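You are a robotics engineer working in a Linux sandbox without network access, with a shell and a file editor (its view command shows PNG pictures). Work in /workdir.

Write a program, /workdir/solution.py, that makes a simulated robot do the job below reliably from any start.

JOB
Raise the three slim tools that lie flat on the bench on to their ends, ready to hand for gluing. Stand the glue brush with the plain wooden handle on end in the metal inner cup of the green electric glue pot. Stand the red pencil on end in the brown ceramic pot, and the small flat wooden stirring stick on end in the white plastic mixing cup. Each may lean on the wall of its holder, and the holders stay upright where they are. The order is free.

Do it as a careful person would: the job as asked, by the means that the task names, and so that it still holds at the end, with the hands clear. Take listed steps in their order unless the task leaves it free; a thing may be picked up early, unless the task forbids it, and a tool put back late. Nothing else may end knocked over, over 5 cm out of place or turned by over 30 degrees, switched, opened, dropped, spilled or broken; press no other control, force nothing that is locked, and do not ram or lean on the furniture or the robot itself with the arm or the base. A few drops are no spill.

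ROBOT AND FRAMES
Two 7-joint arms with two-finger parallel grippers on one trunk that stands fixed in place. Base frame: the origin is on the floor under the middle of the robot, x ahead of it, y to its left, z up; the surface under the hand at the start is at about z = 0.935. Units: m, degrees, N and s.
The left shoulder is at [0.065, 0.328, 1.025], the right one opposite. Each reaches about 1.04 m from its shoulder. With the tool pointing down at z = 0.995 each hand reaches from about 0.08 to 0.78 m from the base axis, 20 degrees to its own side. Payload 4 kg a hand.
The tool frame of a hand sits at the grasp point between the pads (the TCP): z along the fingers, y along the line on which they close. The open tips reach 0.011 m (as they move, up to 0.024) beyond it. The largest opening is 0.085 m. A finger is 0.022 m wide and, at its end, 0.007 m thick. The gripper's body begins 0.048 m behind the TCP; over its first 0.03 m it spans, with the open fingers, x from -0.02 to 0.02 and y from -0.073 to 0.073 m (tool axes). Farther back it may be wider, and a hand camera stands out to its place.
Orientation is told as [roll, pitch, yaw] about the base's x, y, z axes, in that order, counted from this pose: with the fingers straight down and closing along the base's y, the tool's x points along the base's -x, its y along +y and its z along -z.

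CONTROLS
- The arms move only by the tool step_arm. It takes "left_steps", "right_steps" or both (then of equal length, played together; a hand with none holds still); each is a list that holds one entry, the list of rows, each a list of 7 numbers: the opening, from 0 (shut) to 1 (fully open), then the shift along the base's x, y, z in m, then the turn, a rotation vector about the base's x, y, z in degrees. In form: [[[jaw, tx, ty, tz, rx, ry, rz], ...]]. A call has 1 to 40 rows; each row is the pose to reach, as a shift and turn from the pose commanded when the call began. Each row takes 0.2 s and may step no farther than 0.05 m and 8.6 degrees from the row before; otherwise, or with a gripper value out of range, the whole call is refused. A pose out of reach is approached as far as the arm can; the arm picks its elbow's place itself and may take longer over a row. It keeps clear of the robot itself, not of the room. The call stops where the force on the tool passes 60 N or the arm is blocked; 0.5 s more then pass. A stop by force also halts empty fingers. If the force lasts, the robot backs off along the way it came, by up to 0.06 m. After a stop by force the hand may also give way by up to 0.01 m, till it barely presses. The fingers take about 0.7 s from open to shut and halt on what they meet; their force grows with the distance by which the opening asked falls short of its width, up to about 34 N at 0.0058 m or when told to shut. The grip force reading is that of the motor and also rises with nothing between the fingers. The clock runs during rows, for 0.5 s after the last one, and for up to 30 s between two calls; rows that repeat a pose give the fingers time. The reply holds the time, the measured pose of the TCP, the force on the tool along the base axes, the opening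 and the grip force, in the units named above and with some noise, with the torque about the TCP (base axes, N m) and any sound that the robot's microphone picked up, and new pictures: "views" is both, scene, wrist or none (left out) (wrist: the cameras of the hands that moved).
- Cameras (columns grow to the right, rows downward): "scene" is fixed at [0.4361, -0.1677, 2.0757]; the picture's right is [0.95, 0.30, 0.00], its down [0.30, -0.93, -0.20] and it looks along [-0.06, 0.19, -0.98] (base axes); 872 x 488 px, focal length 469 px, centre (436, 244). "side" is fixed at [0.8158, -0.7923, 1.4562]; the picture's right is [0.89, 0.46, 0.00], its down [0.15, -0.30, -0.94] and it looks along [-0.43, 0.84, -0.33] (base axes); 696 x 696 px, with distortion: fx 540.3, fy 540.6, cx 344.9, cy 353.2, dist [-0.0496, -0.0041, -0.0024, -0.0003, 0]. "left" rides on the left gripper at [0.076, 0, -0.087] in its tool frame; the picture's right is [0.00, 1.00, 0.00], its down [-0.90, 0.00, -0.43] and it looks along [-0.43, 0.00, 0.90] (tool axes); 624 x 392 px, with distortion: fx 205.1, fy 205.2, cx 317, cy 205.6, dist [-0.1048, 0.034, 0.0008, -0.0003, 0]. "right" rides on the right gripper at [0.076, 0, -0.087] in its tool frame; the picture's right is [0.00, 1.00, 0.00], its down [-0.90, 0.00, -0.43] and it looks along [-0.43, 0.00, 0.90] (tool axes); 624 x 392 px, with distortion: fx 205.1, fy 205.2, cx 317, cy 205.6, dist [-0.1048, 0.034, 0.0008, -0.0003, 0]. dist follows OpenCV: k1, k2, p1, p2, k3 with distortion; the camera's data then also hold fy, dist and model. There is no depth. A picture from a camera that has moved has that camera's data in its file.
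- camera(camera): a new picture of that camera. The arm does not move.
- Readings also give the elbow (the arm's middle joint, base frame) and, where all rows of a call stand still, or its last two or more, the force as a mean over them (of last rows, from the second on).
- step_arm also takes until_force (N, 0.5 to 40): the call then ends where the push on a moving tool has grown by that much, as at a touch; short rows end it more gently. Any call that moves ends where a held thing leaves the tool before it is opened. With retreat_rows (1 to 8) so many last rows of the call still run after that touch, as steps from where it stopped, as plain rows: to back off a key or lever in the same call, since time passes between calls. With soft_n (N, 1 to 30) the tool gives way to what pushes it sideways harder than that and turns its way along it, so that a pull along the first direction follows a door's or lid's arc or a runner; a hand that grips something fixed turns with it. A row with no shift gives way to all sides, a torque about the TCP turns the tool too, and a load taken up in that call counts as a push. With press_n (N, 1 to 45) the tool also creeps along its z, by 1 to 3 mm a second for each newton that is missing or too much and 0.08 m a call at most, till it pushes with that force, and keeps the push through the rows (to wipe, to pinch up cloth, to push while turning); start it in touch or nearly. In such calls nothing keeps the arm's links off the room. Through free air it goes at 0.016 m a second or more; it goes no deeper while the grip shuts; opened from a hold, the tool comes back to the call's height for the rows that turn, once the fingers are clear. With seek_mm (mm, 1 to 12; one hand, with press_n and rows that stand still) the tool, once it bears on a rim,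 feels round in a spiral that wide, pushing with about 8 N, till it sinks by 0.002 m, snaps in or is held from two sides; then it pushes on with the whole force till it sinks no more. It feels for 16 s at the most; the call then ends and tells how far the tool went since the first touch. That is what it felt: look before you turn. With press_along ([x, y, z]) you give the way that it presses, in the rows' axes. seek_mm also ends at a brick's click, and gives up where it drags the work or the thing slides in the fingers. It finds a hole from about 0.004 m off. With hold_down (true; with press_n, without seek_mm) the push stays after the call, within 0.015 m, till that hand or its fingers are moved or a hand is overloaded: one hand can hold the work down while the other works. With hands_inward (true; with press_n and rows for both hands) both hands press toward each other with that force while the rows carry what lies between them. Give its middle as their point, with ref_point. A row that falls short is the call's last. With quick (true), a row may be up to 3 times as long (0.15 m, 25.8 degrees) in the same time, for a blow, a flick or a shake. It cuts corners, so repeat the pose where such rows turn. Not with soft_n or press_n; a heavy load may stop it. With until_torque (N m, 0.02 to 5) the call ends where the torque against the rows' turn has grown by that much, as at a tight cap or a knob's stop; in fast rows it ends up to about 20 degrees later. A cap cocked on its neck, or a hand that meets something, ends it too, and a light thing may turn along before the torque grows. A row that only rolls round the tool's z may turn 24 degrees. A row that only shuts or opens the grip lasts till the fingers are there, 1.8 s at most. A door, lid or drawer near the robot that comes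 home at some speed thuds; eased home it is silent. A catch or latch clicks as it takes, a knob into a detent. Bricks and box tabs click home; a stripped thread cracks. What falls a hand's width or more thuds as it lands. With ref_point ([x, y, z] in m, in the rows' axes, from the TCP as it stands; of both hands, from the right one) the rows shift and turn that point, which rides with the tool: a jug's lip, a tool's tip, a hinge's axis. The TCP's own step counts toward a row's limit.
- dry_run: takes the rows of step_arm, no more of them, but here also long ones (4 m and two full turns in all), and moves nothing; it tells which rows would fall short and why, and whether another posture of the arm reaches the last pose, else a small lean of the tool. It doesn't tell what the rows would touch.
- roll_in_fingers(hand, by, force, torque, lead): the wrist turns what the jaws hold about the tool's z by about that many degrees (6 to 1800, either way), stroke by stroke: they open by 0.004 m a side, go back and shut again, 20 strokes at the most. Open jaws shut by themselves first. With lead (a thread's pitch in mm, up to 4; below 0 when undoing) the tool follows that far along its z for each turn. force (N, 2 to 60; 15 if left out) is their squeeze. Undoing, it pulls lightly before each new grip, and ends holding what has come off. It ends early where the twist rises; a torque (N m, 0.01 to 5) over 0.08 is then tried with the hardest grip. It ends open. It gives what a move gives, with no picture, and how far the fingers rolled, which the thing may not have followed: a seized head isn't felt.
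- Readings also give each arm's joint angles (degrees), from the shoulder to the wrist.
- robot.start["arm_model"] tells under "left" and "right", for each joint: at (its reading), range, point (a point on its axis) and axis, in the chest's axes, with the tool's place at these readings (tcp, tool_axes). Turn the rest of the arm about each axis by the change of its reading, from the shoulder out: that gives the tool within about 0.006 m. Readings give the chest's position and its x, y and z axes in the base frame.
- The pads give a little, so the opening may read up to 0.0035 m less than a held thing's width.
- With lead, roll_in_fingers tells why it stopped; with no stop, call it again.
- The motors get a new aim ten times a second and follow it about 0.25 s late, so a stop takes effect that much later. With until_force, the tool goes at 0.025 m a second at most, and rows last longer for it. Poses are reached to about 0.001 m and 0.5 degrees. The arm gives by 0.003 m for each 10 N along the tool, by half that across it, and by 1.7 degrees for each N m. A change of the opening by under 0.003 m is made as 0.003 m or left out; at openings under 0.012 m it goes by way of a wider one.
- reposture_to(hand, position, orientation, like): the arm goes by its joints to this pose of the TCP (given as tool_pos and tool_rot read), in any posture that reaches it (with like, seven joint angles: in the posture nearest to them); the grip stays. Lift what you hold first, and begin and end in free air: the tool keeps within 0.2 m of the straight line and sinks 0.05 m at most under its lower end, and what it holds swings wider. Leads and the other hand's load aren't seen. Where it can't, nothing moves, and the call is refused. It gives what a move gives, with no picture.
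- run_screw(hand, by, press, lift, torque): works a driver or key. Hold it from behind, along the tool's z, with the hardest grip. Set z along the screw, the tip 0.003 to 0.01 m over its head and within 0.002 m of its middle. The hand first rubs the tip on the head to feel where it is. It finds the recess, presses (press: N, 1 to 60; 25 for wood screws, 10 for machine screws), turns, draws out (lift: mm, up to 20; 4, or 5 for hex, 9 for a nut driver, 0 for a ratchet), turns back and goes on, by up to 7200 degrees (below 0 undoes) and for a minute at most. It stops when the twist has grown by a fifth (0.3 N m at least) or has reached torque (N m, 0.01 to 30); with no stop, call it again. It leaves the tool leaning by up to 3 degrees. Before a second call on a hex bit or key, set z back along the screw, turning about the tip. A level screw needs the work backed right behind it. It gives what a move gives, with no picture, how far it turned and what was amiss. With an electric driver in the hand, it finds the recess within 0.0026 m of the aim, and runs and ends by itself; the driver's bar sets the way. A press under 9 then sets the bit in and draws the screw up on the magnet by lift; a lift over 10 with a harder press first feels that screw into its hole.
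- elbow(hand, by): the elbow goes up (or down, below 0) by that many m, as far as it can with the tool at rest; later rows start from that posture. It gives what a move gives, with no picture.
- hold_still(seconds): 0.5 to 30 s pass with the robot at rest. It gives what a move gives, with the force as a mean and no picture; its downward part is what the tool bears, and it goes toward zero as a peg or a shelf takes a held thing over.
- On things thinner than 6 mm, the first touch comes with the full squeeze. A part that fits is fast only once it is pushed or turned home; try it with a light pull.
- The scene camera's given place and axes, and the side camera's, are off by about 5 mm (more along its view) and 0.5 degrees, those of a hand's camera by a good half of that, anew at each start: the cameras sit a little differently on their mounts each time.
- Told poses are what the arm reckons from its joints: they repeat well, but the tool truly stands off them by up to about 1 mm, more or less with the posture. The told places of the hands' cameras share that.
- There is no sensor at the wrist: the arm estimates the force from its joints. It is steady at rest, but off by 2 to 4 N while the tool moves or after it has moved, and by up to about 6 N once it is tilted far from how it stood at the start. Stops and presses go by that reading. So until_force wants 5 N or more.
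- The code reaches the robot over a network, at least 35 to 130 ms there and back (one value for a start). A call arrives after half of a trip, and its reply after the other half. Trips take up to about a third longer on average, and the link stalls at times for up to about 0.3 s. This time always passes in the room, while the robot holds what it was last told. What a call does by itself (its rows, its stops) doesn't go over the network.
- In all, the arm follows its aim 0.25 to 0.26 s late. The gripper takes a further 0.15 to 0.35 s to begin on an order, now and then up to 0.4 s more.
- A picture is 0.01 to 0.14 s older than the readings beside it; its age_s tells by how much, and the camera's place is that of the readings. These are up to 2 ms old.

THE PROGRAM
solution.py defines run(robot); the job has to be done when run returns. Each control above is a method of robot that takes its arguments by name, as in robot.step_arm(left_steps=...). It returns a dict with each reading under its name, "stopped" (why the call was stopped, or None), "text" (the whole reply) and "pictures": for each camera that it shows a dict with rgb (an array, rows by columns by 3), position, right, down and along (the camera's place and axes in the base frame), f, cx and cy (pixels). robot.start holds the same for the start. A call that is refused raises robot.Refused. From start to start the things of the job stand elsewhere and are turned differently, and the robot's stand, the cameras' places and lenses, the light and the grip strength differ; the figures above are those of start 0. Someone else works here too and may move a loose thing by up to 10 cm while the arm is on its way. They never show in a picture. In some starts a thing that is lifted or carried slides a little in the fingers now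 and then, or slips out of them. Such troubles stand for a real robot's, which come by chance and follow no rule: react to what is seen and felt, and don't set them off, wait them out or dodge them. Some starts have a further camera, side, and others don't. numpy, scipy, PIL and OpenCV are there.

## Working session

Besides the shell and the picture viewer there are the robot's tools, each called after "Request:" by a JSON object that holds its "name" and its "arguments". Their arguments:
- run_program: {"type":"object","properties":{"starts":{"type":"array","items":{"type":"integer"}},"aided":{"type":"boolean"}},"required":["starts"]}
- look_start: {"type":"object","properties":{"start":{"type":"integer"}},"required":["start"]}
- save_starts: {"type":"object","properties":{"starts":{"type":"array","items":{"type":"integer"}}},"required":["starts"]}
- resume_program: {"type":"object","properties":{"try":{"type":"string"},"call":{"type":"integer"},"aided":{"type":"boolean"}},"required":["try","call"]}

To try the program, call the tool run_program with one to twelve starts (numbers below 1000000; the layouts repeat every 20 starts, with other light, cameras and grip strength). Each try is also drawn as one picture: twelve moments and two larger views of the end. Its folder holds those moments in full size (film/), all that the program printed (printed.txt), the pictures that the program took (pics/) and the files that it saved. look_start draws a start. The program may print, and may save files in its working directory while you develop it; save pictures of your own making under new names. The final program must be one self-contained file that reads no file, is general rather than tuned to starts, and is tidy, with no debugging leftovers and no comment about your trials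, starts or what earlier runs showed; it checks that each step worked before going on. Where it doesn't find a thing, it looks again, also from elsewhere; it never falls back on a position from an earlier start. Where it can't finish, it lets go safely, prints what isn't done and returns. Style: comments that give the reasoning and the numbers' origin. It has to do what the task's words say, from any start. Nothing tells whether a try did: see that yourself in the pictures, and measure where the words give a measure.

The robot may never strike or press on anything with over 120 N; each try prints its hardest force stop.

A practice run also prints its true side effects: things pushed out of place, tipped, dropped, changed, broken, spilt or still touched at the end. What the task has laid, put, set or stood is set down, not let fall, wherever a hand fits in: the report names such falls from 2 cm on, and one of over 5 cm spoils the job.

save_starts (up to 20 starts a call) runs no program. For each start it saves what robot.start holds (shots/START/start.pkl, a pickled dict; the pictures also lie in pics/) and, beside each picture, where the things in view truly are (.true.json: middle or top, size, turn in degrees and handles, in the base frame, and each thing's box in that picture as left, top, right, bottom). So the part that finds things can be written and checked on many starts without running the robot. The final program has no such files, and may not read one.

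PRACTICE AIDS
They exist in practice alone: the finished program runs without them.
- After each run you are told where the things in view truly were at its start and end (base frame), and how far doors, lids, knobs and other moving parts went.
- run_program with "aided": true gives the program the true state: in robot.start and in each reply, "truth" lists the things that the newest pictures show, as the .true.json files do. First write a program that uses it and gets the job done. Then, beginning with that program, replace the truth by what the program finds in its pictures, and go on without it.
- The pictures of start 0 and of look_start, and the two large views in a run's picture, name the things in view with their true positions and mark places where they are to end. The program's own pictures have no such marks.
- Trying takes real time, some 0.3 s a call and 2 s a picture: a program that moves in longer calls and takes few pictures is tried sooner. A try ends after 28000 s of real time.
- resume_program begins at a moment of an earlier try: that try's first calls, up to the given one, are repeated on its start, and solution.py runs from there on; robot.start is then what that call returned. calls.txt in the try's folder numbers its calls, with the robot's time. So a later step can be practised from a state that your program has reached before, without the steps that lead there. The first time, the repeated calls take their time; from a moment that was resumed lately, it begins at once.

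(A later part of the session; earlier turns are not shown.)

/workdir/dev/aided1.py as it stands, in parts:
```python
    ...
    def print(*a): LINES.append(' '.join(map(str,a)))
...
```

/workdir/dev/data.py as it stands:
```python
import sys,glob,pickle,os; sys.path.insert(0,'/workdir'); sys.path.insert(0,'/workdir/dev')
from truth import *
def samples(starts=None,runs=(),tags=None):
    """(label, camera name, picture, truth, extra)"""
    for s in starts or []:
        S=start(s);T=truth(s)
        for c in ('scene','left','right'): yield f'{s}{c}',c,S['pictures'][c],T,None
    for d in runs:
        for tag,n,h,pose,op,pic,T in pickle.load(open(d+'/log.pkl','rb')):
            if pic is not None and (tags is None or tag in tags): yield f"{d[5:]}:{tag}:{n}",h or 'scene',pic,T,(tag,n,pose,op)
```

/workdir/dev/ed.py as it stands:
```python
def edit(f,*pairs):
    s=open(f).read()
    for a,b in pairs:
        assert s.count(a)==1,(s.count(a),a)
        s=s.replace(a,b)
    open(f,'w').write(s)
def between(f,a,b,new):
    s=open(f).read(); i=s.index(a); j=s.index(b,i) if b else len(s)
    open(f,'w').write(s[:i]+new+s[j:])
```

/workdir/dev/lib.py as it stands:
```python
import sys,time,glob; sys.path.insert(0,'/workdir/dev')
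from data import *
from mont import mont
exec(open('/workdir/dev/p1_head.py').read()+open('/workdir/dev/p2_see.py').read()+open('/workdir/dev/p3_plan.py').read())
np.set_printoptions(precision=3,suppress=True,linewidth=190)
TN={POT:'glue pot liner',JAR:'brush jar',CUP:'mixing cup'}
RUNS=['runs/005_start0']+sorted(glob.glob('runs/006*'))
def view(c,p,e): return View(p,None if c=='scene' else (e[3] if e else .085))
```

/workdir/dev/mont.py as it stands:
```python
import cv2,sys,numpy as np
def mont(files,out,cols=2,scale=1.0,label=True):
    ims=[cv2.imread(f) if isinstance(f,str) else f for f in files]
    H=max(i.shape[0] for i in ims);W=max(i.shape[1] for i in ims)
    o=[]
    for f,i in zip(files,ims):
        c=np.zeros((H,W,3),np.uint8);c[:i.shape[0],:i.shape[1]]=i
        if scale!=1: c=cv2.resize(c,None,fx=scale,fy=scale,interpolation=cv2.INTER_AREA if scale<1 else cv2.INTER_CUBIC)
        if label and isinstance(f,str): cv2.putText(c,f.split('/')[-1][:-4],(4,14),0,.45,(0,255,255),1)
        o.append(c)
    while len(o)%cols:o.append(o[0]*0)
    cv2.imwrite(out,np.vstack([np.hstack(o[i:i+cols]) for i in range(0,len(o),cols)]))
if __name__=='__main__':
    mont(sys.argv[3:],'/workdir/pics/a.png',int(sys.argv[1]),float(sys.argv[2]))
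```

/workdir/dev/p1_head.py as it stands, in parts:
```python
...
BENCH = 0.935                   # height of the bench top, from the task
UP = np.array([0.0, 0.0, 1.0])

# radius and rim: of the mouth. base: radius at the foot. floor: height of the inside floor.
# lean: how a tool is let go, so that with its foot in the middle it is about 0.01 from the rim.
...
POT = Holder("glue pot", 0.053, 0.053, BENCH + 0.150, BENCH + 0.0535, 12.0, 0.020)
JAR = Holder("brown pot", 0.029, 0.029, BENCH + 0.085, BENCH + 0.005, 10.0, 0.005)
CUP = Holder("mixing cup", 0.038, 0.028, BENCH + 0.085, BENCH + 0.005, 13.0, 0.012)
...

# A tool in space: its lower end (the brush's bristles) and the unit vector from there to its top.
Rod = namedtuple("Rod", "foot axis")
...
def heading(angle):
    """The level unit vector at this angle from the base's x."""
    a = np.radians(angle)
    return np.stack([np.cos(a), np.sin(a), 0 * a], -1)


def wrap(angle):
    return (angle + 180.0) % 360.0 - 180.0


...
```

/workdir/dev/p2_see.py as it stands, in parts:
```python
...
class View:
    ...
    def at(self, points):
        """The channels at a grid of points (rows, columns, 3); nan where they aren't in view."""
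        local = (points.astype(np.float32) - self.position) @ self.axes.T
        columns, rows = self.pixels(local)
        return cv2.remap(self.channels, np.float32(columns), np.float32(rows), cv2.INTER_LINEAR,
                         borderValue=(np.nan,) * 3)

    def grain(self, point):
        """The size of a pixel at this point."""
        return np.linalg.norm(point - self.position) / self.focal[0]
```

View /workdir/pics/a.png

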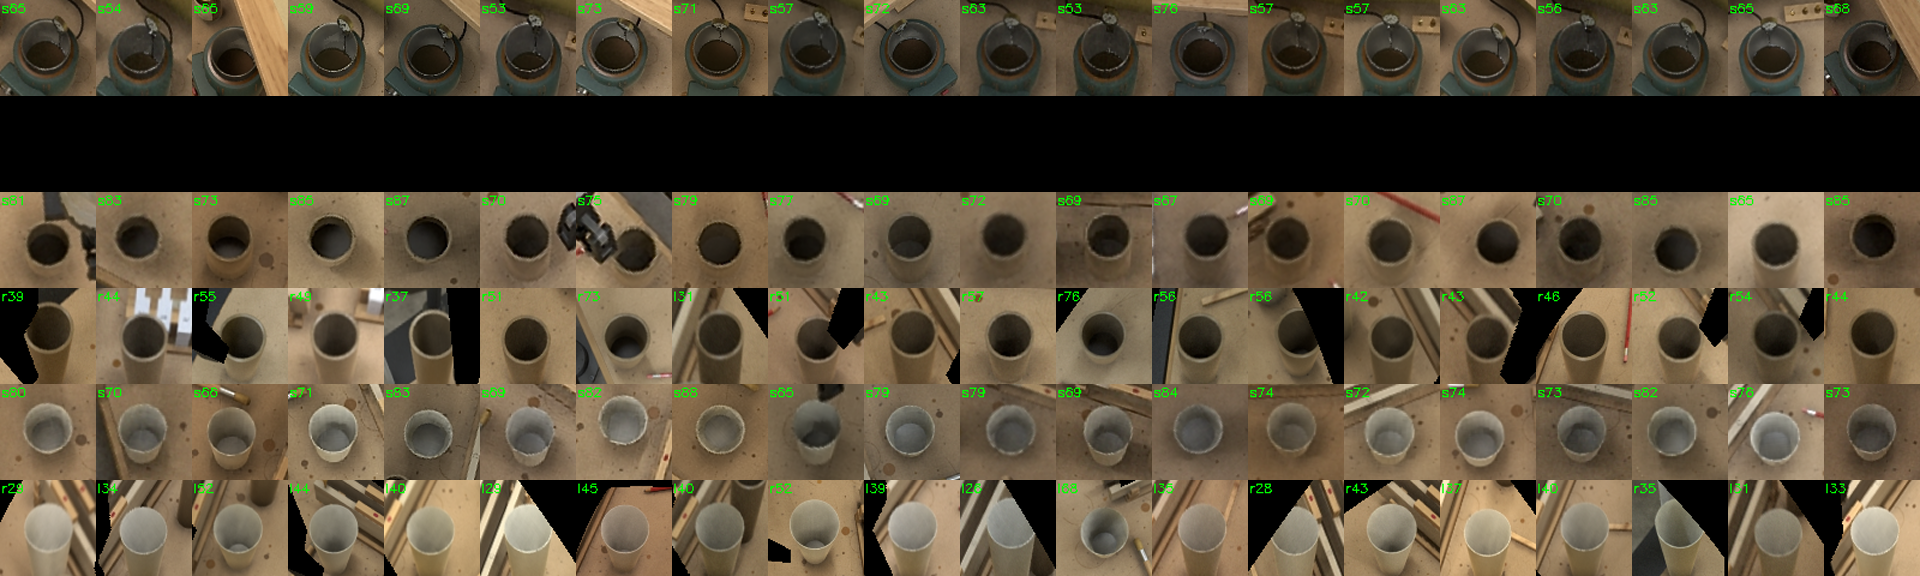

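```bash
cd /workdir; cat > /tmp/v.py <<'E'
exec(open('dev/lib.py').read())
# radial profiles
rs=np.arange(0.004,0.082,0.002)
for h,n in TN.items():
  for kind in ('scene','wrist'):
    near,far=[],[]
    for l,c,p,T,e in samples(range(20),RUNS,tags=('hover','scene','look')):
        if n not in T or (c=='scene')!=(kind=='scene'): continue
        v=view(c,p,e); cen=np.array([*T[n]['centre'][:2],h.rim])
        a0=np.degrees(np.arctan2(*(v.position-cen)[1::-1])); A=heading(a0+np.arange(0,360,15.))
        if np.isnan(v.at((cen+h.radius*A)[None])).mean()>.3: continue
        # refine
        g=np.arange(-.02,.0201,.001) if c=='scene' else np.arange(-.005,.0051,.001)
        C=cen+np.stack(np.meshgrid(g,g,[0],indexing='ij'),-1).reshape(-1,1,3)
        d=max(.003,1.3*v.grain(cen))
        i,o,x=[v.at(C+r*A) for r in (h.radius-d,h.radius,h.radius+d)]
        s={POT:np.minimum(o-i,o-x)[...,0]/.1,JAR:(o-i)[...,0]/.6,CUP:(x-i)[...,1:].sum(-1)/.3+(2*o-i-x)[...,0]/.6}[h]
        cen=C[np.nanargmax(np.nanmean(np.clip(s,-1,1),1)),0]
        f=v.at(cen+rs[:,None,None]*A); f=f-np.nanmedian(v.at((cen+h.radius*A)[None])[0],0)
        near.append(np.nanmean(f[:,[-3,-2,-1,0,1,2,3]],1)); far.append(np.nanmean(f[:,8:17],1))
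    if not near: continue
    print(n,kind,len(near)); k=(rs>h.radius-.022)&(rs<h.radius+.02); print('   r     ',(rs[k]*1000).astype(int))
    for nm,X in (('near',near),('far',far)):
        X=np.array(X)[:,k]
        for ch in range(3): print('  ',nm,'LRY'[ch],np.round(100*np.nanmedian(X[...,ch],0)).astype(int))
E
python3 /tmp/v.py 2>&1 | grep -v Warn
```

```text
  near.append(np.nanmean(f[:,[-3,-2,-1,0,1,2,3]],1)); far.append(np.nanmean(f[:,8:17],1))
glue pot liner scene 44
   r      [32 34 36 38 40 41 44 46 48 50 52 54 56 57 60 62 64 66 68 70 72]
   near L [ -99 -100  -98  -99  -99 -100 -102 -106 -120 -105  -22   12  -62  -81  -76  -73  -71  -45  -38  -23  -18]
   near R [15 15 15 14 14 14 13 13 14 11  3  0  4  7  9 14 17 20 20 21 11]
   near Y [37 38 39 38 38 39 38 37 37 29  3 -2  8 10 13 17 20 26 29 26 15]
   far L [-34 -36 -37 -40 -38 -36 -35 -33 -27 -21  -1  11 -11 -21 -14  -6   6  11  13  12   9]
   far R [ 0 -1  0  0  0  0  0  0  0  0 -1 -1  0  0  3  6  8  8 10 11 11]
   far Y [ 0  0  0  0  1  1  2  2  3  2  1  1  6  8 10 12 14 14 12 14 16]
glue pot liner wrist 9
   r      [32 34 36 38 40 41 44 46 48 50 52 54 56 57 60 62 64 66 68 70 72]
   near L [ 16  14  12  10   7   3   2   3   0  -3  -5  -7  -9 -13 -15 -17 -17 -18 -19 -20 -20]
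   near R [-3 -3 -2 -2 -2 -2 -2 -2 -1 -1  0  1  1  2  2  2  3  3  4  4  4]
   near Y [-9 -9 -9 -9 -9 -9 -9 -9 -8 -7 -4 -3 -1  0  2  2  4  6  7  8  9]
   far L [36 33 30 31 32 33 33 32 30 28 25 23 21 19 17 15 11  9  7  8  8]
   far R [-6 -6 -6 -5 -5 -4 -3 -2 -2 -2 -2 -2 -2 -2 -1 -1 -1  0  0  0  0]
   far Y [-12 -12 -11 -11  -9  -8  -7  -7  -6  -5  -4  -2  -1  -1   0   2   4   4   4   5   6]
brush jar scene 44
   r      [ 8 10 12 14 16 18 20 22 24 26 28 30 32 34 36 38 40 41 44 46 48]
   near L [-112 -115 -117 -117 -113 -112 -114 -123 -118  -49   -1   -8  -22  -18  -17  -16  -15  -13  -11  -11  -10]
   near R [-3 -2 -2 -3 -2 -2 -2  2  6  0 -2  1  4  5  5  5  5  4  4  4  4]
   near Y [-4 -5 -5 -4 -4 -4 -2  4 17  2 -3  2  7  8  7  6  5  5  4  3  3]
   far L [-121 -115 -108 -102  -97  -93  -91  -97  -94  -32    1    3    3    3    3    4    5    6    8    9    9]
   far R [ 2  2  2  2  2  2  3  4  6  1 -1  1  2  3  3  3  3  3  3  3  3]
   far Y [ 4  5  5  5  6  8  8 13 17  5 -1  1  1  1  2  2  2  2  2  2  2]
brush jar wrist 27
   r      [ 8 10 12 14 16 18 20 22 24 26 28 30 32 34 36 38 40 41 44 46 48]
   near L [-108 -115 -117 -121 -124 -125 -125 -126 -129  -68   -5   -4  -27  -29  -26  -23  -20  -22  -18  -14  -13]
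   near R [ 3  2  2  3  2  3  2  3  4  2 -1  0  4  6  6  5  5  5  5  5  5]
   near Y [ 4  6  5  6  5  5  6  7 10  6 -2  0  7  9  9  8  8  7  7  5  5]
   far L [-86 -87 -86 -83 -83 -78 -79 -76 -60 -19   2   5   8   6   2  -1  -2  -1  -3  -5  -8]
   far R [ 2  2  2  2  2  2  2  2  2  0 -1  1  2  2  3  3  3  3  3  2  2]
   far Y [ 3  5  4  4  4  4  5  5  4  0 -2  0  1  1  2  2  2  2  2  2  1]
mixing cup scene 44
   r      [18 20 22 24 26 28 30 32 34 36 38 40 41 44 46 48 50 52 54 56]
   near L [-43 -42 -41 -41 -42 -42 -41 -43 -44 -24  -1 -18 -30 -35 -36 -42 -43 -46 -46 -45]
   near R [-4 -4 -4 -4 -4 -4 -3 -3 -2 -2  0  4  7  9  9 10 10 10 11 10]
   near Y [-6 -6 -6 -6 -5 -5 -5 -3 -1  0  0  6 11 12 12 13 13 13 14 13]
   far L [-39 -37 -32 -28 -25 -22 -19 -16 -11  -4   2 -18 -32 -30 -30 -32 -31 -30 -29 -28]
   far R [-2 -2 -2 -2 -2 -2 -2 -3 -2 -2  0  5  9 10 11 11 11 11 11 10]
   far Y [-1 -1  0  0  0  0  0  0  0  0  0  7 11 12 12 13 13 13 12 12]
mixing cup wrist 40
   r      [18 20 22 24 26 28 30 32 34 36 38 40 41 44 46 48 50 52 54 56]
   near L [-33 -34 -36 -37 -39 -40 -41 -42 -41 -32  -5 -19 -31 -30 -32 -32 -33 -33 -32 -32]
   near R [-2 -2 -2 -2 -2 -1 -1 -1 -1 -1  0  4  7  8  9  9  9  9 10 10]
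   near Y [-2 -2 -2 -2 -2 -1 -2 -2 -1  0  0  7 13 15 15 14 14 15 15 15]
   far L [-13 -13 -12 -11 -10  -8  -7  -5  -3  -1   0 -17 -26 -26 -27 -27 -27 -28 -30 -30]
   far R [-2 -2 -1 -2 -2 -2 -1 -1 -1 -1  1  6 11 11 11 12 12 12 12 12]
   far Y [-1 -1 -2 -1 -1 -1 -1 -1 -1 -1  1  7 11 12 13 13 14 14 13 14]
```

```bash
cd /workdir; python3 - <<'E'
import sys; sys.path.insert(0,'/workdir/dev')
from ed import *
between('/workdir/dev/p1_head.py','# radius and rim','# A tool in space','''# A cue compares two rings about a holder's axis at the height of its rim (0: well inside, 1: just
# inside, 2: the rim, 3: just outside). The first exceeds the second by so much in this mix of the
# channels (bright, red, yellow). Each figure is about half of what pictures usually show.
Cue = namedtuple("Cue", "ring other mix contrast")
BRIGHT, WARM = (1, 0, 0), (0, 1, 1)

# radius and rim: of the mouth. floor: height of the inside floor.
# A tool is let go with its foot off the axis by offset, and leaning further that way by lean.
Holder = namedtuple("Holder", "name radius rim floor lean offset cues")
POT = Holder("glue pot", 0.053, BENCH + 0.150, BENCH + 0.0535, 12.0, 0.020,     # a thin bright ring
             (Cue(2, 1, BRIGHT, 0.25), Cue(2, 3, BRIGHT, 0.15)))
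JAR = Holder("brown pot", 0.028, BENCH + 0.085, BENCH + 0.005, 10.0, 0.005,     # a dark disc
             (Cue(2, 1, BRIGHT, 0.55), Cue(2, 0, BRIGHT, 0.55)))
CUP = Holder("mixing cup", 0.038, BENCH + 0.085, BENCH + 0.005, 13.0, 0.012,    # grey, bright rim
             (Cue(3, 1, WARM, 0.15), Cue(2, 3, BRIGHT, 0.13), Cue(2, 0, BRIGHT, 0.10)))

# A part of a tool reaches from begin to end, counted from the foot. It differs from the bench on
# both its sides by low to high in the channels (bright, red, yellow), and has this share in a match.
Part = namedtuple("Part", "begin end share low high")

# holds: distances from the middle, toward the upper end, at which the tool may be pinched.
Tool = namedtuple("Tool", "name length width thick holds holder parts")
BRUSH = Tool("glue brush", 0.200, 0.014, 0.016, (0.040, 0.055, 0.070), POT, (
    Part(0.000, 0.026, 0.25, (-0.30, -0.10, 0.12), (0.90, 0.15, 0.70)),         # yellow bristles
    Part(0.028, 0.055, 0.30, (-0.40, -0.35, -0.45), (1.10, -0.07, -0.04)),      # grey ferrule
    Part(0.057, 0.200, 0.45, (0.17, -0.04, -0.02), (2.00, 0.30, 0.50))))        # wooden handle
PENCIL = Tool("pencil", 0.172, 0.008, 0.008, (0.032, 0.046, 0.060), JAR, (
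    Part(0.013, 0.147, 0.90, (-1.20, 0.25, -0.60), (0.60, 1.50, 0.15)),         # red lacquer
    Part(0.149, 0.161, 0.10, (-0.40, -0.35, -0.45), (1.10, 0.00, -0.03))))      # grey ferrule
STICK = Tool("stirring stick", 0.160, 0.012, 0.006, (0.034, 0.047, 0.060), CUP, (
    Part(0.000, 0.160, 1.00, (0.17, -0.06, -0.08), (0.60, 0.05, 0.06)),))       # pale wood
TOOLS = (BRUSH, STICK, PENCIL)

''')
s=open('/workdir/dev/p2_see.py').read()
s=s[:s.index('    def grain(')]+'''    def grain(self, point):
        """The size of a pixel at this point."""
        return np.linalg.norm(point - self.position) / self.focal[0]


UNSEEN = 0.3                    # what a hidden piece counts in a match that runs from 0 to 1
SOFT = np.float32([0.17, 0.08, 0.10])   # how far off a part's colours a match has faded to nothing


def peak(score, places):
    """The best score, and the middle of the places that score all but as well."""
    weight = np.maximum(0, score - score.max() + 0.03)
    regions = ndimage.label(weight > 0, np.ones((3,) * score.ndim))[0]
    weight = weight * (regions == regions.flat[score.argmax()])
    return score.max(), np.tensordot(weight, places, score.ndim) / weight.sum()


def match_rim(view, holder, near, reach, step):
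    """The best place for the holder's rim in a square about near, and its score."""
    centre = np.array([*near, holder.rim])
    gap = max(0.003, 1.3 * view.grain(centre)) + 0.001 * (holder is JAR)    # its wall is thick
    radii = holder.radius + np.array([-0.55 * holder.radius, -gap, 0, gap])
    margin = int(radii[-1] / step) + 2
    span = np.arange(-round(reach / step) - margin, round(reach / step) + margin + 1) * step
    grid = centre + span[:, None, None] * [1, 0, 0] + span[:, None] * [0, 1, 0]
    flat, size = view.at(grid), len(span) - 2 * margin
    mixes = [flat @ np.float32(cue.mix) / cue.contrast for cue in holder.cues]
    score, directions = 0, heading(np.arange(0, 360, 10.0))[:, :2]
    for direction in directions:
        rings = [np.s_[i:i + size, j:j + size]
                 for i, j in margin + np.int32(np.round(radii[:, None] * direction / step))]
        fit = np.min([mix[rings[cue.ring]] - mix[rings[cue.other]]
                      for mix, cue in zip(mixes, holder.cues)], 0)
        score = score + np.nan_to_num(np.clip(fit, -0.3, 1), nan=UNSEEN) / len(directions)
    return peak(score, grid[margin:-margin, margin:-margin, :2])


def match_rod(view, tool, near, reach, angles, step):
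    """The best [x, y, angle from foot to top] for the lying tool about near, and its score."""
    centre = np.array([*near, BENCH + 0.7 * tool.thick])
    flank = round((tool.width / 2 + max(0.003, 1.3 * view.grain(centre))) / step)
    core = np.ones(2 * int(0.25 * tool.width / step) + 1, np.float32)
    pace = 2 * step                                                     # along the tool
    half, beyond, count = round(tool.length / 2 / pace), round(0.016 / pace), round(reach / pace)
    along = np.arange(-count - half - beyond, count + half + beyond + 1) * pace
    across = np.arange(-2 * count - flank, 2 * count + flank + 1) * step
    smooth = np.float32([0.25, 0.5, 0.25])
    scores, places = [], []
    for angle in angles:
        grid = centre + along[:, None, None] * heading(angle) + across[:, None] * heading(angle + 90)
        flat = view.at(grid)
        middle = cv2.sepFilter2D(flat, -1, core / len(core), smooth)[:, flank:-flank]
        sides = cv2.sepFilter2D(flat, -1, smooth, smooth)
        left, right = middle - sides[:, :-2 * flank], middle - sides[:, 2 * flank:]
        least, most = np.minimum(left, right), np.maximum(left, right)
        score = 0
        for part in tool.parts:
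            off = np.maximum(np.float32(part.low) - least, least - np.float32(part.high))
            off[..., 1:] = np.maximum(np.float32(part.low) - least, most - np.float32(part.high))[..., 1:]
            off /= SOFT
            fit = np.clip(1 - np.maximum(np.maximum(off[..., 0], off[..., 1]), off[..., 2]), 0, 1)
            sums = np.cumsum(np.nan_to_num(fit, nan=UNSEEN), 0)

            def mean(first, last):
                return (sums[last:][:2 * count + 1] - sums[first:][:2 * count + 1]) / (last - first)

            first, last = beyond + round(part.begin / pace), min(beyond + round(part.end / pace), beyond + 2 * half)
            score = score + part.share * mean(first, last)
            # What runs on beyond the tool's end is something longer, like a piano key.
            if part.begin == 0:
                score = score - 0.2 * mean(0, beyond)
            if part.end == tool.length:
                score = score - 0.2 * mean(beyond + 2 * half, 2 * beyond + 2 * half)
        scores.append(score)
        places.append(grid[half + beyond:-half - beyond, flank:-flank] * [1, 1, 0] + angle * UP)
    return peak(np.array(scores), np.array(places))


def find_holder(view, holder, near, reach):
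    score, place = match_rim(view, holder, near, reach, 0.002)
    return match_rim(view, holder, place, 0.004, 0.0005)


def find_tool(view, tool, near, reach):
    angles = np.arange(0, 180 if tool is STICK else 360, 3.0)
    _, place = match_rod(view, tool, near, reach, angles, 0.002)
    return match_rod(view, tool, place[:2], 0.012, place[2] + np.arange(-4, 4.1, 0.5), 0.0007)


'''
open('/workdir/dev/p2_see.py','w').write(s)
E
cat > dev/t_rim.py <<'E'
exec(open('dev/lib.py').read())
res={}
for l,c,p,T,e in samples(range(20),RUNS,tags=('hover','scene')):
    v=view(c,p,e)
    for h,n in TN.items():
        if n not in T: continue
        cen=np.array(T[n]['centre'][:2]); vis=1-np.isnan(v.at((np.array([*cen,h.rim])+h.radius*heading(np.arange(0,360,15.)))[None])).mean()
        t0=time.time(); s,pl=find_holder(v,h,(.75,.1) if h is POT else (.35,0.) if c=='scene' else v.position[:2],.3 if h is POT or c!='scene' else .45); dt=time.time()-t0
        err=np.linalg.norm(pl-cen)
        res.setdefault((n,c=='scene'),[]).append((l,vis,s,err,dt,pl))
for k,R in res.items():
    good=[r for r in R if r[3]<.03]; bad=[r for r in R if r[3]>=.03]
    print(k,len(R),'t',np.mean([r[4] for r in R]).round(2))
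    if good: print('  good',len(good),'score',np.percentile([r[2] for r in good],[0,10,50,90]),'err',1000*np.percentile([r[3] for r in good],[50,90,100]))
    print('  false top',[(r[0],round(r[1],1),round(float(r[2]),2),r[5].round(2).tolist()) for r in sorted(bad,key=lambda r:-r[2])[:4]])
    print('  missed',[(r[0],round(float(r[2]),2)) for r in bad if r[1]>.8][:8])
E
python3 dev/t_rim.py
```

```text
('glue pot liner', True) 44 t 0.04
  good 44 score [0.386 0.434 0.753 0.833] err [ 8.025 14.837 21.211]
  false top []
  missed []
('brush jar', True) 44 t 0.07
  good 44 score [0.86  0.999 1.    1.   ] err [ 7.04  14.181 18.43 ]
  false top []
  missed []
('mixing cup', True) 44 t 0.08
  good 44 score [0.377 0.793 0.921 0.993] err [ 6.411 15.058 19.819]
  false top []
  missed []
('glue pot liner', False) 67 t 0.05
  good 3 score [0.3 0.3 0.3 0.3] err [25.    25.422 25.528]
  false top [('14left', np.float64(0.0), 0.37, [0.53, -0.03]), ('15left', np.float64(0.0), 0.37, [0.53, -0.03]), ('3left', np.float64(0.0), 0.37, [0.53, -0.05]), ('2left', np.float64(0.0), 0.37, [0.52, -0.04])]
  missed []
('brush jar', False) 67 t 0.04
  good 27 score [0.486 0.729 0.994 1.   ] err [3.038 5.039 9.533]
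  false top [('006_start8:hover:glue brush', np.float64(0.0), 0.59, [0.19, 0.41]), ('006_start1:hover:glue brush', np.float64(0.0), 0.57, [0.23, 0.41]), ('2right', np.float64(0.0), 0.57, [0.51, -0.11]), ('006_start7:hover:glue brush', np.float64(0.0), 0.55, [0.23, 0.36])]
  missed [('11left', 0.41)]
('mixing cup', False) 67 t 0.05
  good 23 score [0.422 0.512 0.806 0.983] err [3.373 6.905 7.665]
  false top [('006_start7:hover:stirring stick', np.float64(1.0), 0.43, [0.5, 0.11]), ('006_start6:hover:pencil', np.float64(0.0), 0.41, [0.56, -0.25]), ('3right', np.float64(0.0), 0.41, [0.51, -0.45]), ('1right', np.float64(0.0), 0.41, [0.51, -0.45])]
  missed [('0left', 0.36), ('4left', 0.3), ('4right', 0.38), ('9left', 0.35), ('13left', 0.29), ('14left', 0.36), ('18right', 0.34), ('006_start7:hover:stirring stick', 0.43)]
```

```bash
cd /workdir; cat > dev/t_rod.py <<'E'
exec(open('dev/lib.py').read())
from multiprocessing import Pool
def job(a):
    l,c,p,T,e=a; v=view(c,p,e); out=[]
    for t in TOOLS:
        if t.name not in T: continue
        x=T[t.name]; cen=np.array(x['centre']); lying=cen[2]<.95
        yaw=180. if t is BRUSH else x['yaw']; a=heading(yaw)
        vis=1-np.isnan(v.at((cen+np.linspace(-.5,.5,21)[:,None]*t.length*a)[None])).mean() if lying else 0
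        t0=time.time(); s,pl=find_tool(v,t,(.35,0.) if c=='scene' else v.position[:2],.2 if c!='scene' else .4); dt=time.time()-t0
        d=np.array([*pl[:2],cen[2]])-cen
        out.append(((t.name,c=='scene'),(l,vis,float(s),abs(d@heading(yaw+90)) if lying else 9,abs(d@a),abs(wrap(2*(pl[2]-yaw)))/2,dt,pl,np.linalg.norm(cen[:2]-v.position[:2]) if c!='scene' else 0)))
    return out
if __name__=='__main__':
    cv2.setNumThreads(1)
    res={}
    for o in Pool(2).map(job,list(samples(range(20),RUNS,tags=('hover',)))):
        for k,r in o: res.setdefault(k,[]).append(r)
    for k,R in res.items():
        ok=lambda r:r[3]<.025 and r[4]<.04 and r[5]<10
        good=[r for r in R if ok(r)]; bad=[r for r in R if not ok(r)]
        print(k,len(R),'t',np.mean([r[6] for r in R]).round(2))
        G=np.array([r[1:6] for r in good if r[1]>.8])
        if len(G): print('  good',len(G),'score',np.percentile(G[:,1],[0,10,50,90]),'side',1000*np.percentile(G[:,2],[50,90,100]),'along',1000*np.percentile(G[:,3],[50,90,100]),'ang',np.percentile(G[:,4],[50,90,100]))
        print('  weak',[(r[0],round(r[2],2)) for r in sorted(good,key=lambda r:r[2]) if r[1]>.8][:4])
        print('  false top',[(r[0],round(float(r[1]),1),round(r[2],2),r[7].round(2).tolist()) for r in sorted(bad,key=lambda r:-r[2])[:4]])
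        print('  missed',[(r[0],round(r[2],2)) for r in bad if r[1]>.8 and r[8]<.2][:8])
E
time python3 dev/t_rod.py
```

```text
('glue brush', True) 20 t 4.5
  good 20 score [0.82  0.876 0.921 0.942] side [ 6.096  7.972 17.889] along [ 4.626 13.33  14.835] ang [0.382 0.729 1.126]
  weak [('1scene', 0.82), ('5scene', 0.88), ('8scene', 0.88), ('16scene', 0.89)]
  false top []
  missed []
('stirring stick', True) 20 t 1.31
  good 17 score [0.873 0.884 0.9   0.932] side [ 7.04  11.865 14.991] along [ 2.332 11.494 16.662] ang [0.493 1.399 2.592]
  weak [('5scene', 0.87), ('19scene', 0.87), ('17scene', 0.89), ('18scene', 0.89)]
  false top [('11scene', 1.0, 0.98, [-0.02, -0.04, 86.59]), ('3scene', 1.0, 0.83, [0.27, 0.24, -0.24]), ('8scene', 1.0, 0.65, [0.68, -0.38, 92.47])]
  missed [('3scene', 0.83), ('8scene', 0.65), ('11scene', 0.98)]
('pencil', True) 20 t 3.58
  good 20 score [0.507 0.713 0.995 1.   ] side [ 4.621 12.518 18.729] along [ 6.038 13.393 14.374] ang [0.411 1.024 1.487]
  weak [('17scene', 0.51), ('10scene', 0.7), ('12scene', 0.71), ('7scene', 0.8)]
  false top []
  missed []
('glue brush', False) 67 t 1.39
  good 29 score [0.7   0.785 0.877 0.958] side [1.851 3.569 5.301] along [2.014 4.87  6.388] ang [0.635 1.011 1.257]
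  weak [('4left', 0.7), ('18left', 0.75), ('9left', 0.77), ('8left', 0.79)]
  false top [('006_start5:hover:pencil', 0.0, 0.54, [0.62, -0.13, 270.7]), ('006_start4:hover:stirring stick', 0.0, 0.48, [0.31, 0.09, 292.25]), ('006_start5:hover:stirring stick', 0.0, 0.48, [0.54, -0.09, 269.62]), ('006_start2:hover:stirring stick', 0.8, 0.47, [0.22, 0.14, 287.13])]
  missed []
('stirring stick', False) 67 t 0.44
  good 20 score [0.714 0.777 0.889 0.924] side [1.542 3.412 5.972] along [2.482 3.706 9.038] ang [0.455 0.89  1.458]
  weak [('9left', 0.71), ('006_start7:hover:glue brush', 0.75), ('005_start0:hover:glue brush', 0.78), ('10left', 0.82)]
  false top [('2left', 1.0, 0.79, [0.45, 0.16, 91.24]), ('006_start5:hover:pencil', 0.0, 0.76, [0.54, -0.08, 90.71]), ('5left', 0.4, 0.71, [0.34, 0.23, 1.24]), ('12left', 1.0, 0.69, [0.34, 0.23, 1.38])]
  missed []
('pencil', False) 67 t 1.11
  good 27 score [0.726 0.858 0.994 1.   ] side [1.916 3.678 6.631] along [ 2.163  6.069 26.482] ang [0.368 0.742 1.751]
  weak [('4right', 0.73), ('7right', 0.83), ('13right', 0.86), ('006_start8:hover:pencil', 0.86)]
  false top [('15right', 1.0, 0.7, [0.25, -0.11, 260.91]), ('006_start7:hover:stirring stick', 0.9, 0.69, [0.35, -0.24, 104.18]), ('006_start3:hover:glue brush', 0.0, 0.37, [0.14, 0.39, 266.81]), ('006_start5:hover:glue brush', 0.4, 0.37, [0.24, 0.37, 295.71])]
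  missed []
real	3m17.363s
user	5m51.796s
sys	0m24.222s
```

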